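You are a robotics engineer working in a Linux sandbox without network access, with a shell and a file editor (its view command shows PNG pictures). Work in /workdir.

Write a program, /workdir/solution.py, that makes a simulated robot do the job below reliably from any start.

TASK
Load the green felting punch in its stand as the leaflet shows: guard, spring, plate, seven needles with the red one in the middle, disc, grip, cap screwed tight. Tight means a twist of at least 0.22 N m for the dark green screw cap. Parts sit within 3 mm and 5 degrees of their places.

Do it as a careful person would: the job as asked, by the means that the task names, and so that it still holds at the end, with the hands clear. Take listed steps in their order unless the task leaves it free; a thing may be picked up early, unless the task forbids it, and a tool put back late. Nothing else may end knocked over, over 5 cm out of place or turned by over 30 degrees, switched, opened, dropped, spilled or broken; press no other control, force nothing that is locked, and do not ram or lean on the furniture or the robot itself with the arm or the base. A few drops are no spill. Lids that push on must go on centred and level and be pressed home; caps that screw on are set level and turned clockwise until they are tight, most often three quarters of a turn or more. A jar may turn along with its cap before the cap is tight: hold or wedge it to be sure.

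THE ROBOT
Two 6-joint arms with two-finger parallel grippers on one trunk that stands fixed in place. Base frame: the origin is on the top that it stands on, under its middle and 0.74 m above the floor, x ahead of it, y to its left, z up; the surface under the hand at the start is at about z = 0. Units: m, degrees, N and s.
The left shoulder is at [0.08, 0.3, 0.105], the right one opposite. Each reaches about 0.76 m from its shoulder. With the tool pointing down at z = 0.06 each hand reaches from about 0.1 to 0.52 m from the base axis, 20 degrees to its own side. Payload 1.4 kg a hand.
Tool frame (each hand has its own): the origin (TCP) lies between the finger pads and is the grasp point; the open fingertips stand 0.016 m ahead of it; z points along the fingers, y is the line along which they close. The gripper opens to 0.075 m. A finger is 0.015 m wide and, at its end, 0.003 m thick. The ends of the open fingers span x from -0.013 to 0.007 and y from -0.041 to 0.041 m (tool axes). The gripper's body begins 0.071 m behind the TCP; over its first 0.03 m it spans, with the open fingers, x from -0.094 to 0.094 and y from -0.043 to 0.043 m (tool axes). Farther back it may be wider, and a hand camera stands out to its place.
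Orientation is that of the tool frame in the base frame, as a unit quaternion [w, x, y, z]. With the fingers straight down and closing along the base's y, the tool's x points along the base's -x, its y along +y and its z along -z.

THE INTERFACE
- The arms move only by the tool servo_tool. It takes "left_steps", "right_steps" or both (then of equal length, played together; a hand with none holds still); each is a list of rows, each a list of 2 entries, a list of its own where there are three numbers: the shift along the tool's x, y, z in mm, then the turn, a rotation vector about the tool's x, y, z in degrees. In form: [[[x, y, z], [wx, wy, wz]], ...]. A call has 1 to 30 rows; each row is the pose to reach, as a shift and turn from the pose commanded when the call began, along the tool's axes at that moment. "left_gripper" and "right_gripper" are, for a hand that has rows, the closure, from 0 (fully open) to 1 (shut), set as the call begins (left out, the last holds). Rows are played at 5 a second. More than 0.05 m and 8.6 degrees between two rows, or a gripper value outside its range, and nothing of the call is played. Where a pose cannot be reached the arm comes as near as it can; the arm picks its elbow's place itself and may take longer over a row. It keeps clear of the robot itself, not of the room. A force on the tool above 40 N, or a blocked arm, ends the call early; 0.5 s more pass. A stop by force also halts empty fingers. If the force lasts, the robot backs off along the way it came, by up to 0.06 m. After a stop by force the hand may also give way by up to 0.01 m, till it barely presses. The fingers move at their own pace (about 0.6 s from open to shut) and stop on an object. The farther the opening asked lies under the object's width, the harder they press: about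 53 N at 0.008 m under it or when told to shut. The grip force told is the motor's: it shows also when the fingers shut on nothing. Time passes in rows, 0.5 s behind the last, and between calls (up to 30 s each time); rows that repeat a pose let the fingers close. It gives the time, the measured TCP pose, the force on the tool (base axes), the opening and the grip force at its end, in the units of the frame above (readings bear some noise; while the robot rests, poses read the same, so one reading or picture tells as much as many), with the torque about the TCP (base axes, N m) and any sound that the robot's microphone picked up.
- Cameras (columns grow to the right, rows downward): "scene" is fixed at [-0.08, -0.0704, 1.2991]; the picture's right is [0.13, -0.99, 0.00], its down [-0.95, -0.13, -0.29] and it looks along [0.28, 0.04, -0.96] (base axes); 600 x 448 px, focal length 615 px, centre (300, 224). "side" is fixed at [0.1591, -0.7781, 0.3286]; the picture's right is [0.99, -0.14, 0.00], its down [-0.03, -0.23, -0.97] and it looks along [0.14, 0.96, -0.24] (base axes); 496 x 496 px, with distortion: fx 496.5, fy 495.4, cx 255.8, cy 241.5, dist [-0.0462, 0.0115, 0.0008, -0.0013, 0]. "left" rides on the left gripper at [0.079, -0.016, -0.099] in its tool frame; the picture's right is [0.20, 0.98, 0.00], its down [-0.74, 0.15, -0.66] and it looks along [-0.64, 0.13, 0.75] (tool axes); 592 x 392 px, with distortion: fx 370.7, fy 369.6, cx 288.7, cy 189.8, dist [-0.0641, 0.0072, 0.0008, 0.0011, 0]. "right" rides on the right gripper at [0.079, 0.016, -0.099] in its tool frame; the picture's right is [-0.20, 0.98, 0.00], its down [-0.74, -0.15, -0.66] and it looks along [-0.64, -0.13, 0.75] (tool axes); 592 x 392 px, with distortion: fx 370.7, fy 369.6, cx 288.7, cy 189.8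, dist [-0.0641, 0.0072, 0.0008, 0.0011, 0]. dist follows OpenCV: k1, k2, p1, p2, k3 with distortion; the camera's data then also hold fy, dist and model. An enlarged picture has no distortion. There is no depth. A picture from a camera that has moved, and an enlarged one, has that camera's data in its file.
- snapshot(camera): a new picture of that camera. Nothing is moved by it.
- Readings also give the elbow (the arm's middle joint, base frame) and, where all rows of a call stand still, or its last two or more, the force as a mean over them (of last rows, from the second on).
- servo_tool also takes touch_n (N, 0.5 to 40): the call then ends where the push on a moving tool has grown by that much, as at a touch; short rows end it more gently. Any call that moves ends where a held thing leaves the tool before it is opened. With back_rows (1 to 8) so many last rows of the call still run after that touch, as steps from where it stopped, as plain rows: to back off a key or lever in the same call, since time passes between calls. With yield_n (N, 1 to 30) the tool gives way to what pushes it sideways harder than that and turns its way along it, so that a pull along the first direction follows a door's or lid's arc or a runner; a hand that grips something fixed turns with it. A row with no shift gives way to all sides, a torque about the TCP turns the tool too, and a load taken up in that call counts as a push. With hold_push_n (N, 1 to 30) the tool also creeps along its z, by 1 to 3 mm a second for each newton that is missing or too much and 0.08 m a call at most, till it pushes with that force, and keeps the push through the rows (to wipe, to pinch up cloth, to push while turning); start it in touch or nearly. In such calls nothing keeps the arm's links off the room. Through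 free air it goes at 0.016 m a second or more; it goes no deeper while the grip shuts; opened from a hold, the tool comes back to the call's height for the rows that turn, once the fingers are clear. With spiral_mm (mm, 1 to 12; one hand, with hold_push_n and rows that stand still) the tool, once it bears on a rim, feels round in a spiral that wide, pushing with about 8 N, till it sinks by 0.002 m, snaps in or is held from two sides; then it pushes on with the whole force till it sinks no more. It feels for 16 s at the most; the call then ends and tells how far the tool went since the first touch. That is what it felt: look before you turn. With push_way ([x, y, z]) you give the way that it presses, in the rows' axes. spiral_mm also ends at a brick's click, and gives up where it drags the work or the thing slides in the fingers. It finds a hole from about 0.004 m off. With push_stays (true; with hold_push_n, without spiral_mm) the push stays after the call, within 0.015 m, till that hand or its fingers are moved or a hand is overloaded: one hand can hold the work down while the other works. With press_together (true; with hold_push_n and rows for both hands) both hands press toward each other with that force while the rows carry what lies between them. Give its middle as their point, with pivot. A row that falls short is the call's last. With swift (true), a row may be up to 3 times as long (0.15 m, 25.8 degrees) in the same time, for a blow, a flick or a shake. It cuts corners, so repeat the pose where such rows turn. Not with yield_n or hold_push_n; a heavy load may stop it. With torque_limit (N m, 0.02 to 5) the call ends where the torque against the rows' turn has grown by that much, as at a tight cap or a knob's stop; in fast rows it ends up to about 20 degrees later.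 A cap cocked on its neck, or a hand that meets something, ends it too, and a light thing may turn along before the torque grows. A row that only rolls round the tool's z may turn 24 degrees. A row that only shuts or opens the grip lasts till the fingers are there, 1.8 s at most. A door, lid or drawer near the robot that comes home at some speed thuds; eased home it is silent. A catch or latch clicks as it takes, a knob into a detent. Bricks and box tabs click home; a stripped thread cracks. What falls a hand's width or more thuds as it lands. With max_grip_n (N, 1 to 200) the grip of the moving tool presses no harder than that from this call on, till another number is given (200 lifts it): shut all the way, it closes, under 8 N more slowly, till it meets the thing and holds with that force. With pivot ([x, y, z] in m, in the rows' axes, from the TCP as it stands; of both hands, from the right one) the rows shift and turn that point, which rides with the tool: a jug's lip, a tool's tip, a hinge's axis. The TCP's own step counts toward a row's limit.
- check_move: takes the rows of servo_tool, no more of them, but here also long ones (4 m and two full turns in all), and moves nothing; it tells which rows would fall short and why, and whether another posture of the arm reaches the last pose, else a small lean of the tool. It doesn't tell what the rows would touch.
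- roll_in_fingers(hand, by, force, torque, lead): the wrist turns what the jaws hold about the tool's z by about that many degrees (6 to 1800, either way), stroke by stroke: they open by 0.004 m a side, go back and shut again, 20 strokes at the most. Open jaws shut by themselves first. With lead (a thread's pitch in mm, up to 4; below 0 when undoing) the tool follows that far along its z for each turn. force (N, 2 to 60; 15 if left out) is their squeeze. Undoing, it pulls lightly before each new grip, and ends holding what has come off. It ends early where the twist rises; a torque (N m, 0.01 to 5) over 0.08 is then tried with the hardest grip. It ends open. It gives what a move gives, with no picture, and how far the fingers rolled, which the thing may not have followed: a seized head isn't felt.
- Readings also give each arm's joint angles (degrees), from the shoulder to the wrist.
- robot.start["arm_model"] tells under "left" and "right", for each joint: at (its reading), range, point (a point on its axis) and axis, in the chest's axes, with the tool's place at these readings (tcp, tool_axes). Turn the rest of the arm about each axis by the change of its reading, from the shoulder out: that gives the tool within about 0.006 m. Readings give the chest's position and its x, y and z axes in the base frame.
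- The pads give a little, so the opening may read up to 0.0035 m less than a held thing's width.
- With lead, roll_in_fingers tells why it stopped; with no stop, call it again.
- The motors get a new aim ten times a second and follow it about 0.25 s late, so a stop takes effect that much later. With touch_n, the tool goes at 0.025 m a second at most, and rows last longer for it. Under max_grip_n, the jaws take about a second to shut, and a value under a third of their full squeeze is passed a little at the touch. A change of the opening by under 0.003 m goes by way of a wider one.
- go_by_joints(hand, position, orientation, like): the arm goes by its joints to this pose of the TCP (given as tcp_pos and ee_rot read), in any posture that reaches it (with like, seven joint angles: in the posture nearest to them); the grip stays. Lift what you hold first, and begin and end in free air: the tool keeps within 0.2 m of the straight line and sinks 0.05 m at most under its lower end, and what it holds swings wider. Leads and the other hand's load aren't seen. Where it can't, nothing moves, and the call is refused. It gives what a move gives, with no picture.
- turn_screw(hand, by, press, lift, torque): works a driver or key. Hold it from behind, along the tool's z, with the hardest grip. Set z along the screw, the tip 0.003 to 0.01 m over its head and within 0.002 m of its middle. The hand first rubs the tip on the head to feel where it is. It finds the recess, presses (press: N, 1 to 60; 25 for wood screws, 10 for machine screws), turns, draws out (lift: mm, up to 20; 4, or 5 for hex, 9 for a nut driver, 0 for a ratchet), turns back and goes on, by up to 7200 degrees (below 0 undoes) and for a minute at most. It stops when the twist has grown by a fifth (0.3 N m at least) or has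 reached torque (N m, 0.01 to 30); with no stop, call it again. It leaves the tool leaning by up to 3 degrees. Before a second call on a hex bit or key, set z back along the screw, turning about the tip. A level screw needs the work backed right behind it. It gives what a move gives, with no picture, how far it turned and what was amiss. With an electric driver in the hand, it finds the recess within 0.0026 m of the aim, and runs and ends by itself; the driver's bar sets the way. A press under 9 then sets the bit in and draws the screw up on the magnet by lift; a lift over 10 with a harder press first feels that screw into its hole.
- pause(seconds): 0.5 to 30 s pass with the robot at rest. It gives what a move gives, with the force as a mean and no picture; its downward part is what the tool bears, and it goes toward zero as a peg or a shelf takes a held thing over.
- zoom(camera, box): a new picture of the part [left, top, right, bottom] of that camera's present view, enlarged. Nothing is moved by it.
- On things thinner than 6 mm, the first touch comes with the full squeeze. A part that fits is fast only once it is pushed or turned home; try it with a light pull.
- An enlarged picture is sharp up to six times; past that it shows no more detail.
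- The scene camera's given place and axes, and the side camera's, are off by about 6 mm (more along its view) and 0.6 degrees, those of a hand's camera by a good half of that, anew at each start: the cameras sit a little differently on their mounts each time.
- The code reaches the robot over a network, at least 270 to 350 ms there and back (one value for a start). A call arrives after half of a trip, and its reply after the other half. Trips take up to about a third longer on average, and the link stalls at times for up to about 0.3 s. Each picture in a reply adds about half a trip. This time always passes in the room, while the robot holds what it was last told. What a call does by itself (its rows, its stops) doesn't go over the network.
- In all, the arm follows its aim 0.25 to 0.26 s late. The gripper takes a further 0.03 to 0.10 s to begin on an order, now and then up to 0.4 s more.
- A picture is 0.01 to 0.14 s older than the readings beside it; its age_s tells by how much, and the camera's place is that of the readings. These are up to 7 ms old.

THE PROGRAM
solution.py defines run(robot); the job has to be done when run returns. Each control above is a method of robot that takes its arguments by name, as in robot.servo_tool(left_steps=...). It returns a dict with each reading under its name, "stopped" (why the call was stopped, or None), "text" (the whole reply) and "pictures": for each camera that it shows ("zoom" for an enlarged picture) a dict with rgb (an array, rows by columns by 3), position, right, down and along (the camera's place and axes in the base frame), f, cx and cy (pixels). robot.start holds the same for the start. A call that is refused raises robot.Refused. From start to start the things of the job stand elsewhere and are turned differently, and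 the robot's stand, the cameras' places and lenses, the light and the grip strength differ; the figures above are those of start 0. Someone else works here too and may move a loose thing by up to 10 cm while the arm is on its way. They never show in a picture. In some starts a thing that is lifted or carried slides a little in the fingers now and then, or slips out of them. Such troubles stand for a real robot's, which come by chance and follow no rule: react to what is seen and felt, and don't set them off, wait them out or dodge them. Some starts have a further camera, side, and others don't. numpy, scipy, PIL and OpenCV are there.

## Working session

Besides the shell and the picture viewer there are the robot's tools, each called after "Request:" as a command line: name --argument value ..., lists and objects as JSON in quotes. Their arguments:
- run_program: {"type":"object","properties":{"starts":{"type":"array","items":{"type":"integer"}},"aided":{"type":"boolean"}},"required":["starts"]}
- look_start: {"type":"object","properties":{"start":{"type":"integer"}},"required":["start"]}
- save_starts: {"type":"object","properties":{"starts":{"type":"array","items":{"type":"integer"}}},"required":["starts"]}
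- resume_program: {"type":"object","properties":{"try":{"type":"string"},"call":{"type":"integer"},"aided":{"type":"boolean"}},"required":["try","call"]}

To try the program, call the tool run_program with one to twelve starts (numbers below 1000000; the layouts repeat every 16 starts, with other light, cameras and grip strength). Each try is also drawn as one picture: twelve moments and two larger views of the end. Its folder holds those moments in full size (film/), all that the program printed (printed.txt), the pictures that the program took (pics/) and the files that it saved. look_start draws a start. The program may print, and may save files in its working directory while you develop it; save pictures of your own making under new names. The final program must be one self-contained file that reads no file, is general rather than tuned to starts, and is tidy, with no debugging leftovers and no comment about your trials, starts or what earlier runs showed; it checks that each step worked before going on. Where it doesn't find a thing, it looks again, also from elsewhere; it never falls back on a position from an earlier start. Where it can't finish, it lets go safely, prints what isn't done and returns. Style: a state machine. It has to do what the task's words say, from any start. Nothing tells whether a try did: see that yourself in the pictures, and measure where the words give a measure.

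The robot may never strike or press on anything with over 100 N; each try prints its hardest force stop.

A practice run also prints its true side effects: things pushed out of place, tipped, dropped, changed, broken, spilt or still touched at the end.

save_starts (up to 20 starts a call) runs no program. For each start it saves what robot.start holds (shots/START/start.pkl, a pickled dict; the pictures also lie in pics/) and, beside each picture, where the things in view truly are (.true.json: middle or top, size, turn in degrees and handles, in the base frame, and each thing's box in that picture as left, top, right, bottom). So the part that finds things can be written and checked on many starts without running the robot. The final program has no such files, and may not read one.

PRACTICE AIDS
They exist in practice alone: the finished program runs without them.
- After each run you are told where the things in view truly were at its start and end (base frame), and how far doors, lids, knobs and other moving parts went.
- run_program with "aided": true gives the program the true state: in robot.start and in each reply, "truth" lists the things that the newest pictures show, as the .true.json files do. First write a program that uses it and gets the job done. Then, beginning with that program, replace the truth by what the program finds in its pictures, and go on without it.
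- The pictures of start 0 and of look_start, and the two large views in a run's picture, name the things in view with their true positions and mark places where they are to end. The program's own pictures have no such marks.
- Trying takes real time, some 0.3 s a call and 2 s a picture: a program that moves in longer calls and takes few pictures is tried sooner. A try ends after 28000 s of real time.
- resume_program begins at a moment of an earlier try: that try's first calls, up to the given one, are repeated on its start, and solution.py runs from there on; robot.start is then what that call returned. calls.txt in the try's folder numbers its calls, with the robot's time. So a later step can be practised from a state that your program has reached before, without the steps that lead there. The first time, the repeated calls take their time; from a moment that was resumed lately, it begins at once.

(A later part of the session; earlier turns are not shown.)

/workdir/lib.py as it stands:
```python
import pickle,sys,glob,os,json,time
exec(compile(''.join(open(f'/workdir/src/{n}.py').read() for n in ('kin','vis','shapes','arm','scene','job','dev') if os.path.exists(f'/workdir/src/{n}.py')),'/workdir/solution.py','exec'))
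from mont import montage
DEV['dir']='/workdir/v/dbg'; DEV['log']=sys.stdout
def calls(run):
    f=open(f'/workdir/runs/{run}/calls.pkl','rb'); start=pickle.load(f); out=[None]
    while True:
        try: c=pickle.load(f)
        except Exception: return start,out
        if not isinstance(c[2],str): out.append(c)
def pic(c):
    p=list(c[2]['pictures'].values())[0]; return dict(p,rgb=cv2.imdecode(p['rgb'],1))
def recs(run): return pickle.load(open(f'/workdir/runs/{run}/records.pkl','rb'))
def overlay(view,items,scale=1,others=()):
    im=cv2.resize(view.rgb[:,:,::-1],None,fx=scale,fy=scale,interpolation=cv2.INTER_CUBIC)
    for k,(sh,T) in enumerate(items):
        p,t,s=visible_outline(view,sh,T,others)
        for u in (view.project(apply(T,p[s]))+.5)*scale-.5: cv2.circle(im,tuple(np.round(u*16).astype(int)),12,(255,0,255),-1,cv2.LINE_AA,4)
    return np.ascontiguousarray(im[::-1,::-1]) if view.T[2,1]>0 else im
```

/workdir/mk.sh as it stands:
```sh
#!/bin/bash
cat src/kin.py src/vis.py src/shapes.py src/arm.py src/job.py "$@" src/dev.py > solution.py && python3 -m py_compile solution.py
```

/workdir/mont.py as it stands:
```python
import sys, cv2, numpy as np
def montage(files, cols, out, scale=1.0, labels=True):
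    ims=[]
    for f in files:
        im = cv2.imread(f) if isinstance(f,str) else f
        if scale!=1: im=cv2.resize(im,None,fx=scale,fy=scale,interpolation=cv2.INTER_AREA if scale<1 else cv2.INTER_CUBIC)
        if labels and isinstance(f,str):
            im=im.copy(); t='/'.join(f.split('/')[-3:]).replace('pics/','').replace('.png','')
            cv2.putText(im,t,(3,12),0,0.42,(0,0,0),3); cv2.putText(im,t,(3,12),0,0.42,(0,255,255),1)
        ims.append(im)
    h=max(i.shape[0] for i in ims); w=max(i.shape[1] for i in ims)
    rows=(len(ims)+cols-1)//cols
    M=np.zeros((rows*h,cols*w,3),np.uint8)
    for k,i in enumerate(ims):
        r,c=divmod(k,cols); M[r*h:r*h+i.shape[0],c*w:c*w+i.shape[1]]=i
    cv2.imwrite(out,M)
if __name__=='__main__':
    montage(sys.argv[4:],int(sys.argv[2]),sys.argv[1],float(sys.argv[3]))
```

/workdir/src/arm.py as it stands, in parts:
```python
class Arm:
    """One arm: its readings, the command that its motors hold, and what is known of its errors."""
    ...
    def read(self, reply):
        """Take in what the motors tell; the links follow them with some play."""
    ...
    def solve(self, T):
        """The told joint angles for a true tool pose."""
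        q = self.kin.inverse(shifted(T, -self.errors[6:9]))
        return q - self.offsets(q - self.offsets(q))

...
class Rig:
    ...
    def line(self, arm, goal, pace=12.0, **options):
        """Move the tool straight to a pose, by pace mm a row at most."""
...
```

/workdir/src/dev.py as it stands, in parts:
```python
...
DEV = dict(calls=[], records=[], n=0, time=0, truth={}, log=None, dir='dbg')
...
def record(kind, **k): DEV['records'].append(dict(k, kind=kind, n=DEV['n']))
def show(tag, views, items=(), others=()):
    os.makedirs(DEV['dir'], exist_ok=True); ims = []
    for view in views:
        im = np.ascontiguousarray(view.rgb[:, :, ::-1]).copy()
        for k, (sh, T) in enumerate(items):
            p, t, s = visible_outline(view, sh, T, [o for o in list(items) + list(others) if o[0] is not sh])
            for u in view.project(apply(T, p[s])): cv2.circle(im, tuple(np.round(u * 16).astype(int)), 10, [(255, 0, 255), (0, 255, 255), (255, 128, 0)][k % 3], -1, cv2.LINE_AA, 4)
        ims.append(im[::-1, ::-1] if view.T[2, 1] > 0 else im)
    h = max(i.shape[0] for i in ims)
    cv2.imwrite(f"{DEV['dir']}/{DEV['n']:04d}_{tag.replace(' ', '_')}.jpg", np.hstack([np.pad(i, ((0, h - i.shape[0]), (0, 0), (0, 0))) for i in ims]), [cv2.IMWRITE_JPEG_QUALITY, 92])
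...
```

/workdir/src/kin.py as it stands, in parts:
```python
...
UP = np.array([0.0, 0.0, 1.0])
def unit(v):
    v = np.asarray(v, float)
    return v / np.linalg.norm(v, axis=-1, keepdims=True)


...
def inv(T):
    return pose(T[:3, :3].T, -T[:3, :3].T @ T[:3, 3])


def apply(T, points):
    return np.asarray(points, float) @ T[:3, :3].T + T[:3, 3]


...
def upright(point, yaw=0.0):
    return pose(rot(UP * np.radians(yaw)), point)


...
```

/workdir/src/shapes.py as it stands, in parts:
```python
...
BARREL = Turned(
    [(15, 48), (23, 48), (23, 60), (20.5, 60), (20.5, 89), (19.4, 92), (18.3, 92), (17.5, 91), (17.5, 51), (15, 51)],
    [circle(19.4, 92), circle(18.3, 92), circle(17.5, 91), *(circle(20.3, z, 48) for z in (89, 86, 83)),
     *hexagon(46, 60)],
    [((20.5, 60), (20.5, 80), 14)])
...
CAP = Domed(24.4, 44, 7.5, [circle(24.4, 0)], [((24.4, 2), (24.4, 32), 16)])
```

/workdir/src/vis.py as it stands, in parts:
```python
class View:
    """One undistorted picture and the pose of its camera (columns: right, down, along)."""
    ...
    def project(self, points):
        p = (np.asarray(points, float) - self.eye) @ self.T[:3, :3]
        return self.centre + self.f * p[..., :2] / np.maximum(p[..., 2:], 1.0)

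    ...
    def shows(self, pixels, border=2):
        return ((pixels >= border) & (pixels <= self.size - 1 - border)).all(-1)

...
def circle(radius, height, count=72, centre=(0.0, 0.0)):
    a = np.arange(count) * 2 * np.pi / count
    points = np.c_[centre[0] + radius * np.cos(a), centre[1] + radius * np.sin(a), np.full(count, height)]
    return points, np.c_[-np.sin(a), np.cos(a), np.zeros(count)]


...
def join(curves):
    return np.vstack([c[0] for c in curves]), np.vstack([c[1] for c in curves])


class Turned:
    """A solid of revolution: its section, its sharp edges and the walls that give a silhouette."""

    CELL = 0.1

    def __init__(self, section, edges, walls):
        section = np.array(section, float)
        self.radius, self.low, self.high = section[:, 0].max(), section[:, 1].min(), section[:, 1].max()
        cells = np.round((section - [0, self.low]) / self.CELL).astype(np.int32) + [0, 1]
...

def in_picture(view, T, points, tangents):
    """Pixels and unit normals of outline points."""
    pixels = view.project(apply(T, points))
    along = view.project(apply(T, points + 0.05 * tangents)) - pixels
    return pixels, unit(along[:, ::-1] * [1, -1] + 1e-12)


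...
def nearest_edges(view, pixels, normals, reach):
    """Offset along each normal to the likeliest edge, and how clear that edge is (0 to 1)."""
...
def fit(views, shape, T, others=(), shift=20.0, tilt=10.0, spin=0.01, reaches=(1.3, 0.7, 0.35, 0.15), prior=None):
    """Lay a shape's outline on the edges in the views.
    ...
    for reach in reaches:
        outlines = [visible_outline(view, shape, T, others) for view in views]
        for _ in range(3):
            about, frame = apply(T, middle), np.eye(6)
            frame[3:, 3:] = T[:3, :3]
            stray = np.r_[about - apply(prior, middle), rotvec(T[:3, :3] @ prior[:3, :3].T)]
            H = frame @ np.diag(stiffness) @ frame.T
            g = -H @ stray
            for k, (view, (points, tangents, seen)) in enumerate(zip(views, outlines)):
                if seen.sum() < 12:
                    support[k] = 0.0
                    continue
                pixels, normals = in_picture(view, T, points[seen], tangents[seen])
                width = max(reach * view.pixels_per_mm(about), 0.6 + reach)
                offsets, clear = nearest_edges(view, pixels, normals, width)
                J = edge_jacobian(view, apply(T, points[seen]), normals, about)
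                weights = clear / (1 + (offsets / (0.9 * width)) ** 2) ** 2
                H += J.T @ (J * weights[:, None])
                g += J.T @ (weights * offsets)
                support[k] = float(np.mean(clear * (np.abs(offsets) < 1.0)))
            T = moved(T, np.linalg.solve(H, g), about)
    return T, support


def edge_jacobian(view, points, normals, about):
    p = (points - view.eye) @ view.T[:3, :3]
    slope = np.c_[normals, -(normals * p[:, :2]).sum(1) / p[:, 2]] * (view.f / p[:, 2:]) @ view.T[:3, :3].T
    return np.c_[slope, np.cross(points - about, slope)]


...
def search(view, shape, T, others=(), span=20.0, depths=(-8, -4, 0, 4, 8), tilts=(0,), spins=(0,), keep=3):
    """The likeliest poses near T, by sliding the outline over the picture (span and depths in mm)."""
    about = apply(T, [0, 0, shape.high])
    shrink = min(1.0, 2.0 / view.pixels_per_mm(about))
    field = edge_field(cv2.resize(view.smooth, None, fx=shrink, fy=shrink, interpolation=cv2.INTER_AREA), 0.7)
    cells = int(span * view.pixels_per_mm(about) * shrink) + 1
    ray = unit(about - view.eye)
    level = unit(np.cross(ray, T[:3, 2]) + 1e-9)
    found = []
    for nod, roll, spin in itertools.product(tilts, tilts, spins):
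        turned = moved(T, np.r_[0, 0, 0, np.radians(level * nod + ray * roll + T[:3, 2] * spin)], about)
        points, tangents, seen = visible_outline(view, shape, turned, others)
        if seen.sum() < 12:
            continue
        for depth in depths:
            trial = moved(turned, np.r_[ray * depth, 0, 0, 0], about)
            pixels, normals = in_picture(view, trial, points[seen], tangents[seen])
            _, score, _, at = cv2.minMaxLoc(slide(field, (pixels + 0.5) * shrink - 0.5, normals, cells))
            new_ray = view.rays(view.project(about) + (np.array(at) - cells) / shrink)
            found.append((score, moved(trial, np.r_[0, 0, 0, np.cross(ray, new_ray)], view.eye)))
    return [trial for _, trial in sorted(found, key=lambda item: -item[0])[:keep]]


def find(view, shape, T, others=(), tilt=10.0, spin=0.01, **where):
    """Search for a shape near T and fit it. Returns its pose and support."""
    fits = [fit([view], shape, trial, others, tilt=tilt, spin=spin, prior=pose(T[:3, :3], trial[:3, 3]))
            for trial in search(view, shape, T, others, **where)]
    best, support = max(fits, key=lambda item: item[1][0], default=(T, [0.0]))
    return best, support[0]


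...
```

Request:
run_program --starts '[7,8]' --aided true

```text
start 7: the program ran to its end; ended at 290 s after 240 calls; force stops 0; side effects: none; picture: runs/011_start7/film.png
truly, at the start (base frame, m): clear guard tube middle [0.356, -0.137, 0.018], turned 21.0 degrees; guard spring middle [0.216, 0.058, 0.012], turned -75.0 degrees; white needle plate middle [0.256, 0.243, 0.013], turned 115.0 degrees; yellow topped needle middle [0.402, 0.217, 0.047], turned -20.0 degrees; yellow topped needle middle [0.391, 0.189, 0.047], turned -20.0 degrees; yellow topped needle middle [0.381, 0.161, 0.047], turned -20.0 degrees; black pressure disc middle [0.394, -0.043, 0.007], turned -41.0 degrees; orange grip ring middle [0.123, -0.084, 0.01], turned 54.0 degrees; dark green screw cap middle [0.244, -0.236, 0.022], turned 101.0 degrees; beech needle rack middle [0.368, 0.133, 0.023], turned -110.0 degrees; folded teal t-shirt middle [0.293, -0.424, 0.03], turned -89.0 degrees; folded teal t-shirt middle [0.299, -0.419, 0.01], turned -91.0 degrees; mended teal t-shirt middle [0.549, -0.417, 0.033], its own corners (two of the hem, then the upper outer ends) [[0.451, -0.443, 0.002], [0.542, -0.455, 0.002], [0.622, -0.484, 0.003], [0.508, -0.348, 0.003]], the middle of its top edge [0.651, -0.383, 0.009], 22% lying open; green punch barrel middle [0.265, -0.08, 0.07], turned -90.0 degrees; punch leaflet middle [0.566, 0.031, 0.133], turned -89.0 degrees
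truly, at the end (base frame, m): clear guard tube middle [0.356, -0.137, 0.018], turned 21.0 degrees; guard spring middle [0.216, 0.058, 0.012], turned -75.0 degrees; white needle plate middle [0.256, 0.243, 0.013], turned 115.0 degrees; yellow topped needle middle [0.402, 0.217, 0.047], turned -20.0 degrees; yellow topped needle middle [0.391, 0.189, 0.047], turned -20.0 degrees; yellow topped needle middle [0.381, 0.161, 0.047], turned -20.0 degrees; black pressure disc middle [0.394, -0.043, 0.007], turned -41.0 degrees; orange grip ring middle [0.123, -0.084, 0.01], turned 54.0 degrees; dark green screw cap middle [0.244, -0.236, 0.022], turned 101.0 degrees; green punch barrel middle [0.265, -0.08, 0.07], turned -90.0 degrees; folded teal t-shirt middle [0.293, -0.424, 0.03], turned -89.0 degrees; folded teal t-shirt middle [0.299, -0.419, 0.01], turned -91.0 degrees; mended teal t-shirt middle [0.549, -0.417, 0.033], its own corners (two of the hem, then the upper outer ends) [[0.451, -0.443, 0.002], [0.542, -0.455, 0.002], [0.622, -0.484, 0.003], [0.508, -0.348, 0.003]], the middle of its top edge [0.651, -0.383, 0.009], 22% lying open; beech needle rack middle [0.368, 0.133, 0.023], turned -110.0 degrees; punch leaflet middle [0.566, 0.031, 0.133], turned -89.0 degrees

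start 8: the program crashed; ended at 59 s after 46 calls; force stops 0; side effects: none; picture: runs/011_start8/film.png
truly, at the start (base frame, m): clear guard tube middle [0.158, -0.126, 0.018], turned 1.0 degrees; guard spring middle [0.245, 0.095, 0.012], turned 167.0 degrees; white needle plate middle [0.181, 0.246, 0.013], turned 12.0 degrees; yellow topped needle middle [0.339, 0.067, 0.047], turned -21.0 degrees; yellow topped needle middle [0.404, 0.234, 0.047], turned -21.0 degrees; yellow topped needle middle [0.393, 0.206, 0.047], turned -21.0 degrees; yellow topped needle middle [0.382, 0.178, 0.047], turned -21.0 degrees; yellow topped needle middle [0.371, 0.15, 0.047], turned -21.0 degrees; black pressure disc middle [0.383, -0.007, 0.007], turned -50.0 degrees; orange grip ring middle [0.389, -0.122, 0.01], turned -158.0 degrees; dark green screw cap middle [0.194, -0.02, 0.022], turned -178.0 degrees; beech needle rack middle [0.369, 0.151, 0.023], turned -111.0 degrees; folded teal t-shirt middle [0.293, -0.424, 0.03], turned -89.0 degrees; folded teal t-shirt middle [0.299, -0.419, 0.01], turned -91.0 degrees; mended teal t-shirt middle [0.549, -0.417, 0.033], its own corners (two of the hem, then the upper outer ends) [[0.451, -0.443, 0.002], [0.542, -0.455, 0.002], [0.622, -0.484, 0.003], [0.508, -0.348, 0.003]], the middle of its top edge [0.651, -0.383, 0.009], 22% lying open; green punch barrel middle [0.265, -0.08, 0.07], turned -90.0 degrees
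truly, at the end (base frame, m): clear guard tube middle [0.158, -0.126, 0.018], turned 1.0 degrees; guard spring middle [0.245, 0.095, 0.012], turned 167.0 degrees; white needle plate middle [0.181, 0.246, 0.013], turned 12.0 degrees; red topped needle middle [0.361, 0.122, 0.047], turned -21.0 degrees; yellow topped needle middle [0.35, 0.095, 0.047], turned -21.0 degrees; yellow topped needle middle [0.339, 0.067, 0.047], turned -21.0 degrees; yellow topped needle middle [0.404, 0.234, 0.047], turned -21.0 degrees; yellow topped needle middle [0.393, 0.206, 0.047], turned -21.0 degrees; yellow topped needle middle [0.382, 0.178, 0.047], turned -21.0 degrees; yellow topped needle middle [0.371, 0.15, 0.047], turned -21.0 degrees; black pressure disc middle [0.383, -0.007, 0.007], turned -50.0 degrees; orange grip ring middle [0.389, -0.122, 0.01], turned -158.0 degrees; dark green screw cap middle [0.154, 0.064, 0.022], turned -167.0 degrees; beech needle rack middle [0.369, 0.151, 0.023], turned -111.0 degrees; folded teal t-shirt middle [0.293, -0.424, 0.03], turned -89.0 degrees; folded teal t-shirt middle [0.299, -0.419, 0.01], turned -91.0 degrees
Traceback (most recent call last):
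  File "solution.py", line 1162, in run
    try: _run(Recorder(robot))
         ~~~~^^^^^^^^^^^^^^^^^
  File "solution.py", line 1110, in run
    leaf=job.places['leaflet']@pose(rot([0,.42,0]),[0,0,0])
         ~~~~~~~~~~^^^^^^^^^^^
KeyError: 'leaflet'
```

```bash
cd /workdir && cat > a9.py <<'E'
from lib import *
im=np.full((500,1600,3),255,np.uint8)
for j in range(1,5):
    ox,oy=j*400-200,250
    for k in np.arange(-3,3.1,1):
        c=(0,0,0) if k==0 else (220,220,220); cv2.line(im,(int(ox+k*60),oy-240),(int(ox+k*60),oy+240),c); cv2.line(im,(ox-190,int(oy+k*75)),(ox+190,int(oy+k*75)),c)
for c,run_ in enumerate(sys.argv[1:]):
    for r in recs(run_):
        if r['kind']!='pulse': continue
        j=np.flatnonzero(r['amp'])[0]
        cv2.circle(im,(int(j*400-200+r['amp'][j]*60),int(250-r['d'][j]*300)),3,[(255,0,0),(0,0,255)][c],-1 if r['side']=='left' else 1)
montage(sorted(glob.glob(f'runs/{sys.argv[1]}/dbg/*leaf*')),4,'v/b.png',400/592)
b=cv2.imread('v/b.png'); cv2.imwrite('v/a.png',np.vstack([im,b]))
E
python3 a9.py 011_start7 011_start8
```

```text
(no output)
```

View /workdir/v/a.png

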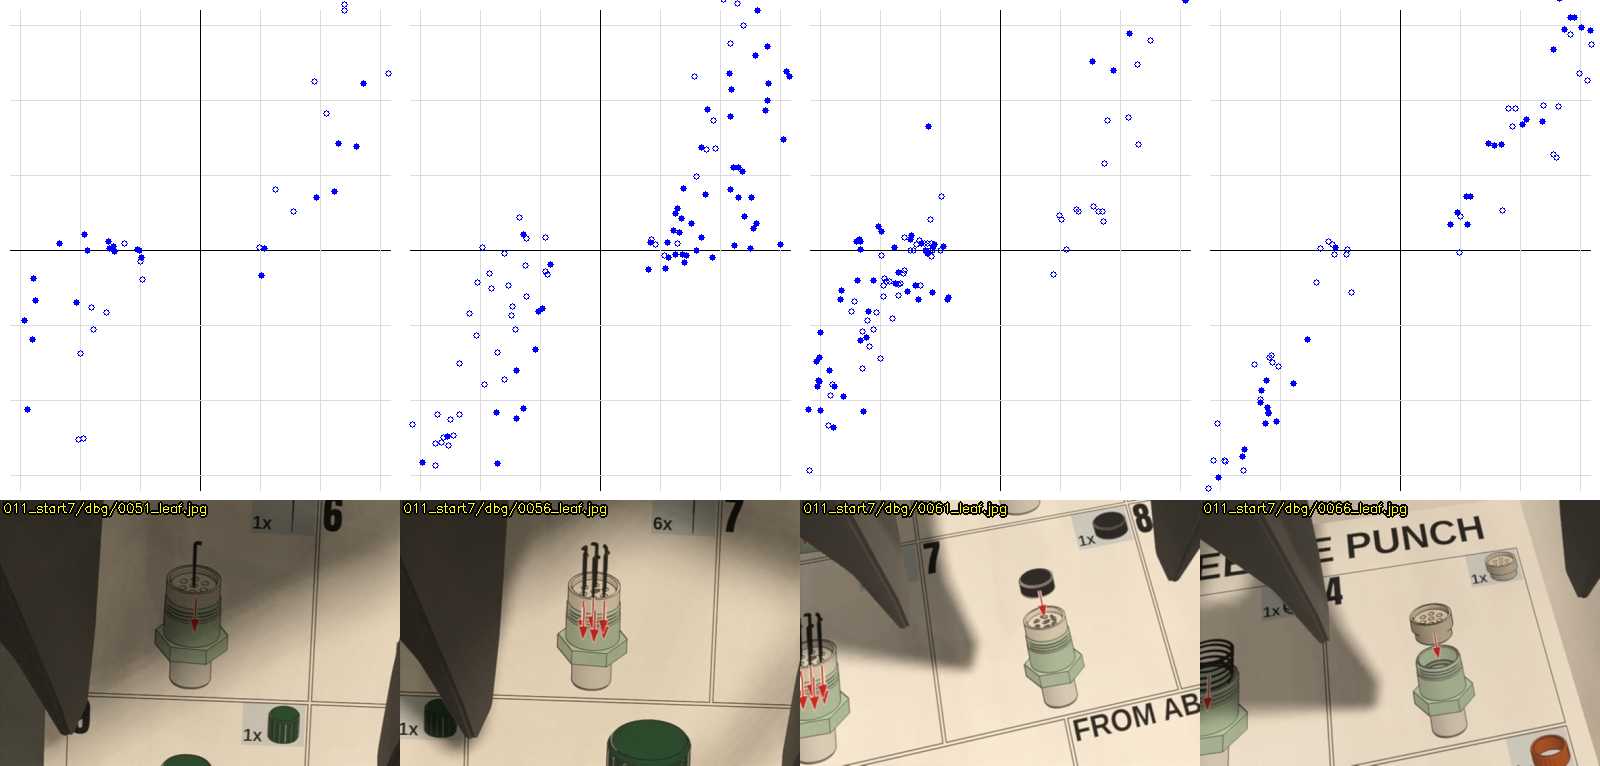

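```bash
cd /workdir && cat > a10.py <<'E'
from lib import *
ims=[]
for run_ in ('011_start7','011_start8'):
    s,C=calls(run_)
    for r in recs(run_):
        if r['kind']=='view':
            v=View(pic(C[r['n']])); v.T=r['T']; ims.append(overlay(v,[]))
l=[cv2.resize(cv2.imread(f)[y:y+196,x:x+296],None,fx=2,fy=2,interpolation=cv2.INTER_CUBIC) for f,x,y in (('runs/011_start7/dbg/0051_leaf.jpg',140,55),('runs/011_start7/dbg/0056_leaf.jpg',140,55))]
montage([ims[i] for i in (0,1,2,3,10,13,15)]+l,3,'v/a.png')
E
python3 a10.py
```

```text
(no output)
```

View /workdir/v/a.png

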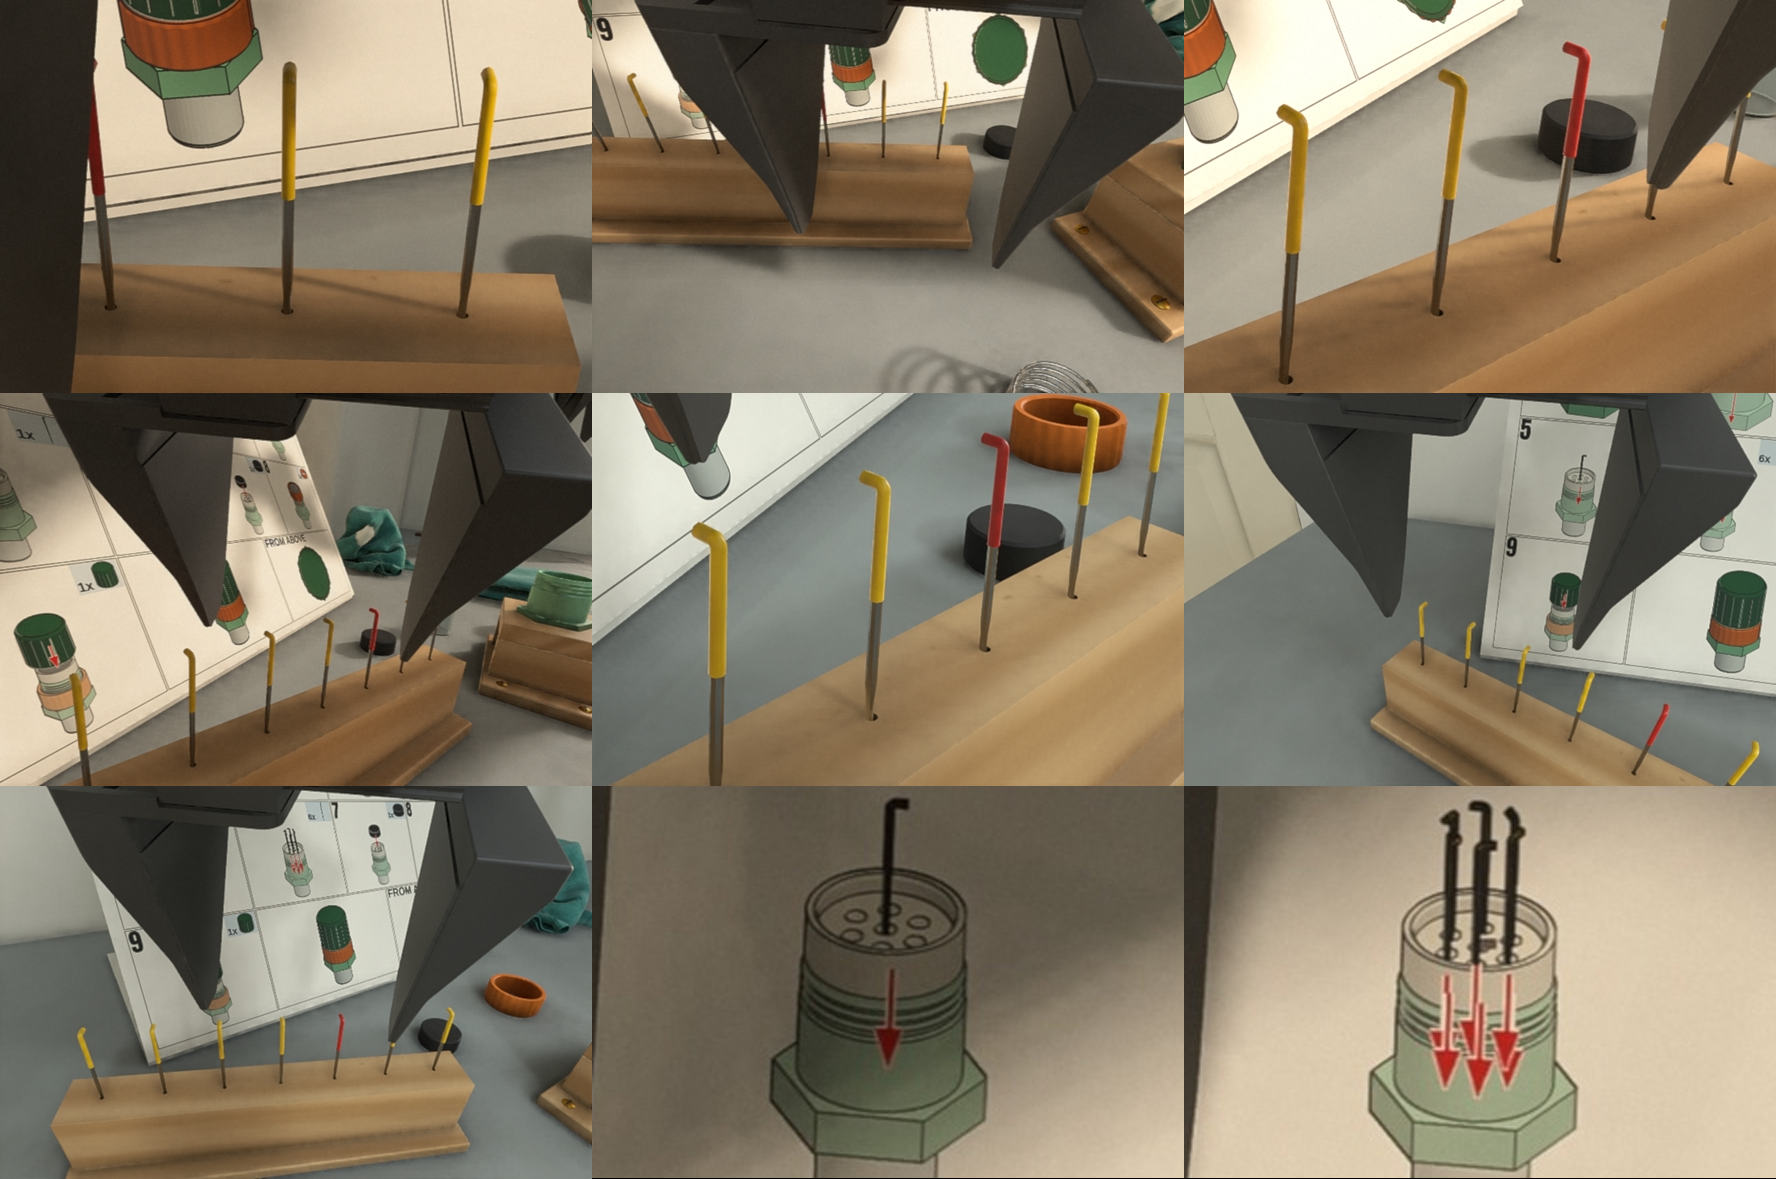

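```bash
cd /workdir && python3 - <<'E'
s=open('src/vis.py').read()
i=s.index('class Turned:'); j=s.index('def in_picture(')
s=s[:i]+'''def flagged(sharp, rounded):
    """An outline: points, tangents and which of them lie on sharp edges and not on silhouettes."""
    points, tangents = join([*sharp, *rounded])
    return points, tangents, np.arange(len(points)) < sum(len(curve[0]) for curve in sharp)


class Turned:
    """A solid of revolution: its section, its sharp edges and the walls that give a silhouette."""

    CELL = 0.1

    def __init__(self, section, edges, walls):
        section = np.array(section, float)
        self.radius, self.low, self.high = section[:, 0].max(), section[:, 1].min(), section[:, 1].max()
        cells = np.round((section - [0, self.low]) / self.CELL).astype(np.int32) + [0, 1]
        self.solid = np.zeros((cells[:, 1].max() + 2, cells[:, 0].max() + 2), np.uint8)
        cv2.fillPoly(self.solid, [cells], 1)
        self.edges = join(edges)
        self.walls = join([line(*wall) for wall in walls])

    def contains(self, points):
        r = np.minimum(np.hypot(points[..., 0], points[..., 1]) / self.CELL + 0.5, self.solid.shape[1] - 1)
        z = np.clip((points[..., 2] - self.low) / self.CELL + 1.5, 0, self.solid.shape[0] - 1)
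        return self.solid[z.astype(int), r.astype(int)] > 0

    def silhouettes(self, eye):
        (r, z), (dr, dz) = self.walls[0].T, self.walls[1].T
        cosine = (r + dr * (eye[2] - z) / dz) / max(np.hypot(eye[0], eye[1]), 1e-6)
        real = np.abs(cosine) < 1
        for side in (1, -1):
            a = np.arctan2(eye[1], eye[0]) + side * np.arccos(np.clip(cosine, -1, 1))
            points = np.c_[r * np.cos(a), r * np.sin(a), z][real]
            normals = np.c_[dz * np.cos(a), dz * np.sin(a), -dr][real]
            yield points, unit(np.cross(normals, eye - points))

    def outline(self, eye):
        return flagged([self.edges], self.silhouettes(eye))


class Domed(Turned):
    """A solid of revolution whose top edge is rounded with the given radius."""

    def __init__(self, radius, height, rounding, edges, walls):
        a = np.linspace(0, np.pi / 2, 12)
        arc = np.c_[radius - rounding + rounding * np.cos(a), height - rounding + rounding * np.sin(a)]
        super().__init__([(0, 0), (radius, 0), *arc, (0, height)], edges, walls)
        self.rounding = rounding
        self.core = circle(radius - rounding, height - rounding, 96)[0]

    def silhouettes(self, eye):
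        yield from super().silhouettes(eye)
        outward, toward = unit(self.core * [1, 1, 0]), eye - self.core
        a, b = (toward * outward).sum(1), toward[:, 2]
        slope = np.arctan2(b, a) - np.arccos(np.minimum(self.rounding / np.hypot(a, b), 1))
        normals = outward * np.cos(slope)[:, None] + UP * np.sin(slope)[:, None]
        rim, real = self.core + self.rounding * normals, (slope > 0) & (slope < np.pi / 2)
        yield rim[real], unit(np.cross(normals, eye - rim))[real]


class Wire:
    """A round wire along a curve; it shows as two edges, and some marks, and hides next to nothing."""

    def __init__(self, points, tangents, radii, marks=()):
        self.points, self.tangents, self.marks = points, tangents, marks
        self.radii = np.broadcast_to(radii, len(points))
        self.low, self.high = (points[:, 2] - self.radii).min(), (points[:, 2] + self.radii).max()
        self.radius = (np.hypot(*points[:, :2].T) + self.radii).max()

    def contains(self, points):
        return np.zeros(points.shape[:-1], bool)

    def outline(self, eye):
        aside = unit(np.cross(self.tangents, eye - self.points)) * self.radii[:, None]
        facing = [unit(points[:, :2]) @ unit(eye[:2]) > 0.6 for points, _ in self.marks]
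        return flagged([], [(self.points + aside, self.tangents), (self.points - aside, self.tangents),
                            *((points[near], tangents[near]) for (points, tangents), near in zip(self.marks, facing))])


class Box:
    """An upright box round the origin, by its half sides and the heights of its foot and top."""

    def __init__(self, half, low, high):
        self.half, self.low, self.high = np.array(half), low, high
        corners = self.half * [(1, 1), (-1, 1), (-1, -1), (1, -1)]
        ends = [((*corners[i - 1], high), (*corners[i], high)) for i in range(4)]
        ends += [((*corner, low), (*corner, high)) for corner in corners]
        self.edges = join([line(a, b, int(np.linalg.norm(np.subtract(a, b)) / 4) + 1) for a, b in ends])

    def contains(self, points):
        return (np.abs(points[..., :2]) < self.half).all(-1) & (points[..., 2] > self.low) & (points[..., 2] < self.high)

    def outline(self, eye):
        return flagged([self.edges], [])


class Jaws:
    """The two fingers at an opening, in the tool's frame."""

    low, high = 0.0, 16.0
    OUTER = join([line((5.55, 2.84, 15.89), (5.74, 7.56, -11.15), 20), line((4.89, 0.6, 16.71), (4.89, 1.4, 16.71), 3),
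                  line((5.74, 7.56, -11.15), (6.01, 15.39, -30.49), 12)])
    INNER = join([line((4.81, 0.07, 16.22), (-5.77, 0.07, 16.12), 8),
                  line((-5.77, 0.07, 16.12), (-21.74, 0.21, -1.52), 14)])

    def __init__(self, opening):
        self.half = opening / 2

    def contains(self, points):
        x, y, z = points[..., 0], np.abs(points[..., 1]) - self.half, points[..., 2]
        thickness = np.interp(z, [-70, -30, -11, 16], [18, 15, 7.4, 2.8])
        return (y > 0.3) & (y < thickness) & (x < 5.5) & (x > np.maximum(0.88 * z - 20, -90)) & (z < 16.3) & (z > -95)

    def outline(self, eye):
        curves = []
        for side in (1, -1):
            shown = [self.OUTER, self.INNER] if self.half - side * eye[1] > 8 else [self.OUTER]
            curves += [((points + [0, self.half, 0]) * [1, side, 1], along * [1, side, 1]) for points, along in shown]
        return flagged([], curves)


class Group:
    """Several shapes, each with its pose, as one."""

    def __init__(self, members):
        self.members = [(shape, T, inv(T)) for shape, T in members]
        self.low = min(T[2, 3] + shape.low for shape, T in members)
        self.high = max(T[2, 3] + shape.high for shape, T in members)

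    def contains(self, points):
        return np.any([shape.contains(apply(back, points)) for shape, _, back in self.members], 0)

    def outline(self, eye):
        outlines = [(T, *shape.outline(apply(back, eye))) for shape, T, back in self.members]
        points, tangents = join([(apply(T, points), tangents @ T[:3, :3].T) for T, points, tangents, _ in outlines])
        return points, tangents, np.concatenate([sharp for *_, sharp in outlines])


SIGHT = np.r_[np.arange(1.0, 6.0, 0.5), np.arange(6.0, 30.0, 1.0), np.arange(30.0, 110.0, 2.0)]


def visible_outline(view, shape, T, others=()):
    """The points and tangents of a shape's outline (own frame) that a view shows."""
    eye = apply(inv(T), view.eye)
    points, tangents, sharp = shape.outline(eye)
    sight = points[:, None] + unit(eye - points)[:, None] * SIGHT[:, None]
    hidden = shape.contains(sight) & (sharp[:, None] | (SIGHT >= 6))
    for other, place in others:
        hidden |= other.contains(apply(inv(place) @ T, sight))
    seen = ~hidden.any(1) & view.shows(view.project(apply(T, points)))
    return points[seen], tangents[seen]


'''+s[j:]
s=s.replace('''(points, tangents, seen)) in''','''(points, tangents)) in''').replace("seen.sum() < 12","len(points) < 12").replace("in_picture(view, T, points[seen], tangents[seen])","in_picture(view, T, points, tangents)").replace("apply(T, points[seen]), normals","apply(T, points), normals").replace("points, tangents, seen = visible_outline","points, tangents = visible_outline").replace("trial, points[seen], tangents[seen])","trial, points, tangents)")
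open('src/vis.py','w').write(s)
for f in ('src/dev.py','lib.py'):
    s=open(f).read().replace("p, t, s = vis","p, t = vis").replace("p,t,s=vis","p,t=vis").replace("p[s]","p")
    s=s.replace("    os.makedirs(DEV['dir'], exist_ok=True); ims = []\n","    os.makedirs(DEV['dir'], exist_ok=True); ims = []\n    record('show', tag=tag, views=[v.T for v in views], poses=[T for _, T in items])\n")
    open(f,'w').write(s)
E
cat >> lib.py <<'E'
import inspect
def tune(make,samples,keys=None,its=10,tilt=3,spin=.01,shift=5,reach0=4):
    d={k:p.default for k,p in inspect.signature(make).parameters.items()}; ks=keys or list(d)
    for it in range(its):
        sh=make(**d); shs=[make(**{**d,k:d[k]+.001}) for k in ks]; A=np.eye(len(ks))*2.; b=np.zeros(len(ks)); sup=[]
        reach=reach0 if it<3 else 2 if it<6 else 1
        for x in samples:
            v,T,oth=x
            if shift>.01: T,_=fit([v],sh,T,oth,spin=spin,tilt=tilt,shift=shift,reaches=(reach/5,)); x[1]=T
            eye=apply(inv(T),v.eye); p,t=visible_outline(v,sh,T,oth)
            if len(p)<5: continue
            uv,nn=in_picture(v,T,p,t); o,c=nearest_edges(v,uv,nn,reach); w=c/(1+(o/(.7*reach))**2)**2; sup.append(np.mean(c*(abs(o)<1)))
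            Jp=edge_jacobian(v,apply(T,p),nn,apply(T,[0,0,sh.high])); Jd=[]
            for s2 in shs:
                p2=s2.outline(eye)[0]; p2=p2[cdist(p,p2).argmin(1)]; Jd.append(np.clip(((v.project(apply(T,p2))-uv)*nn).sum(1)/.001,-30,30))
            Jd=np.array(Jd).T; P=np.diag(1/np.r_[[shift]*3,np.radians([tilt]*3)]**2)
            Hpp=Jp.T@(Jp*w[:,None])+P; Hpd=Jp.T@(Jd*w[:,None]); gp=Jp.T@(w*o)
            A+=Jd.T@(Jd*w[:,None])-Hpd.T@np.linalg.solve(Hpp,Hpd); b+=Jd.T@(w*o)-Hpd.T@np.linalg.solve(Hpp,gp)
        for k,s in zip(ks,np.linalg.solve(A,b)): d[k]+=s
    print({k:round(float(x),2) for k,x in d.items()},len(samples),np.round(np.percentile(sup,[10,50,90]),2)); return make(**d)
E
cat > a11.py <<'E'
from lib import *
S=[];CP=[];R=[];N=[]
for run_ in ('010_start0','010_start7'):
    s,C=calls(run_)
    for f in sorted(glob.glob(f'runs/{run_}/dbg/*')):
        n=int(f.split('/')[-1][:4])
        if 'cal' in f and n not in(15,35):
            v=View(pic(C[n])); T,su=find(v,BARREL,upright([265,-80,0]),spin=10,span=40,tilts=(-5,0,5),depths=range(-24,25,8))
            if su>.75: S.append([v,T,[(BARREL,T)]])
        if 'see_cap' in f or ('placed_cap' in f and 'start0' in f):
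          for m in ([n] if 'see' in f else [n-1,n]):
            v=View(pic(C[m])); c=[t for t in C[m][2]['truth'] if 'cap' in t['name']][0]['centre']
            T,su=find(v,CAP,upright(np.array(c)*1000-[0,0,22]),span=40,tilts=(-5,0,5),depths=range(-24,25,6)); CP.append([v,T,[]]); print(su)
for run_ in ('011_start7','011_start8'):
    s,C=calls(run_)
    for r in recs(run_):
        if r['kind']=='view':
            v=View(pic(C[r['n']])); v.T=r['T']; t=[t for t in s['truth'] if 'rack' in t['name']][0]
            a=Arm('left',s); jaws=[(Jaws(75),v.T@inv(a.mount))]
            T=upright(np.array(t['centre'])*[1000,1000,0],t['yaw']+90)
            (R if v.f<600 else N).append([v,T,jaws])
def stand(x=36,y=42,h=56): return Box((x,y),40,h)
st=tune(stand,S,shift=.001,tilt=.001,reach0=8)
def needle(rp=1.02,rs=.9,zp=59,z1=43,z0=38,rb=.55):
    z=np.r_[np.arange(.5,58,1.),np.arange(60.5,77,1.)]; return Wire(np.outer(z,UP),np.tile(UP,(len(z),1)),np.interp(z,[z0,z1,58,60],[rb,rs,rs,rp]),[circle(rp,zp,24)])
def rack(x=13,y=112,bx=26,by=112,bh=6): return Group([(Box((x,y),8,46),np.eye(4)),(Box((bx,by),0,bh),np.eye(4))]+[(needle(),upright([0,30*k,8])) for k in range(-3,4)])
for x in R+N: x[1],su=find(x[0],rack(),x[1],x[2],tilt=.3,spin=2,span=8,depths=(0,))
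rk=tune(rack,R,tilt=.3,spin=1,reach0=5)
NN=[]
for v,T,j in N:
    for k in range(-3,4):
        P,su=find(v,needle(),T@upright([0,30*k,8]),j+[(rk,T)],tilt=2,span=3,depths=(0,))
        if su>.6: NN.append([v,P,j+[(rk,T)]])
nd=tune(needle,NN,keys=['rp','rs','z1','z0'],shift=1,reach0=2); print([round(x[1][2,3],1) for x in NN])
def cap(ro=24,rb=24,hb=0.,fr=7.5,rw=24): return Domed(ro,44,fr,[circle(rb,hb)],[((rw,2),(rw,32),8)])
cp=tune(cap,CP,keys=['ro','rb','fr','rw'])
montage([overlay(S[0][0],[(st,S[0][1])],1.4,S[0][2]),overlay(R[-1][0],[(rk,R[-1][1])],1.4,R[-1][2])]+[np.uint8(255*(overlay(x[0],[(cp,x[1])],2.4)[150:750,300:1130]/255)**.6) for x in CP[:3:2]],2,'v/a.png')
E
python3 a11.py
```

```text
0.5920625329017639
0.6714597940444946
0.9120180010795593
0.9023443460464478
0.8760481476783752
{'x': 35.42, 'y': 43.81, 'h': 55.95} 16 [0.68 0.79 0.91]
{'x': 14.11, 'y': 108.13, 'bx': 25.38, 'by': 112.1, 'bh': 5.94} 8 [0.65 0.72 0.8 ]
{'rp': 1.02, 'rs': 0.9, 'zp': 59.0, 'z1': 44.72, 'z0': 36.59, 'rb': 0.55} 26 [0.79 0.92 0.95]
[np.float64(5.3), np.float64(5.4), np.float64(12.9), np.float64(3.6), np.float64(-1.7), np.float64(2.0), np.float64(-0.8), np.float64(3.5), np.float64(24.9), np.float64(-0.6), np.float64(1.3), np.float64(5.4), np.float64(7.4), np.float64(6.5), np.float64(3.7), np.float64(3.7), np.float64(4.4), np.float64(5.4), np.float64(-1.3), np.float64(4.1), np.float64(4.1), np.float64(11.7), np.float64(10.4), np.float64(0.5), np.float64(10.5), np.float64(8.7)]
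{'ro': 24.6, 'rb': 23.66, 'hb': 0.0, 'fr': 7.99, 'rw': 24.16} 5 [0.69 0.8  0.86]
```

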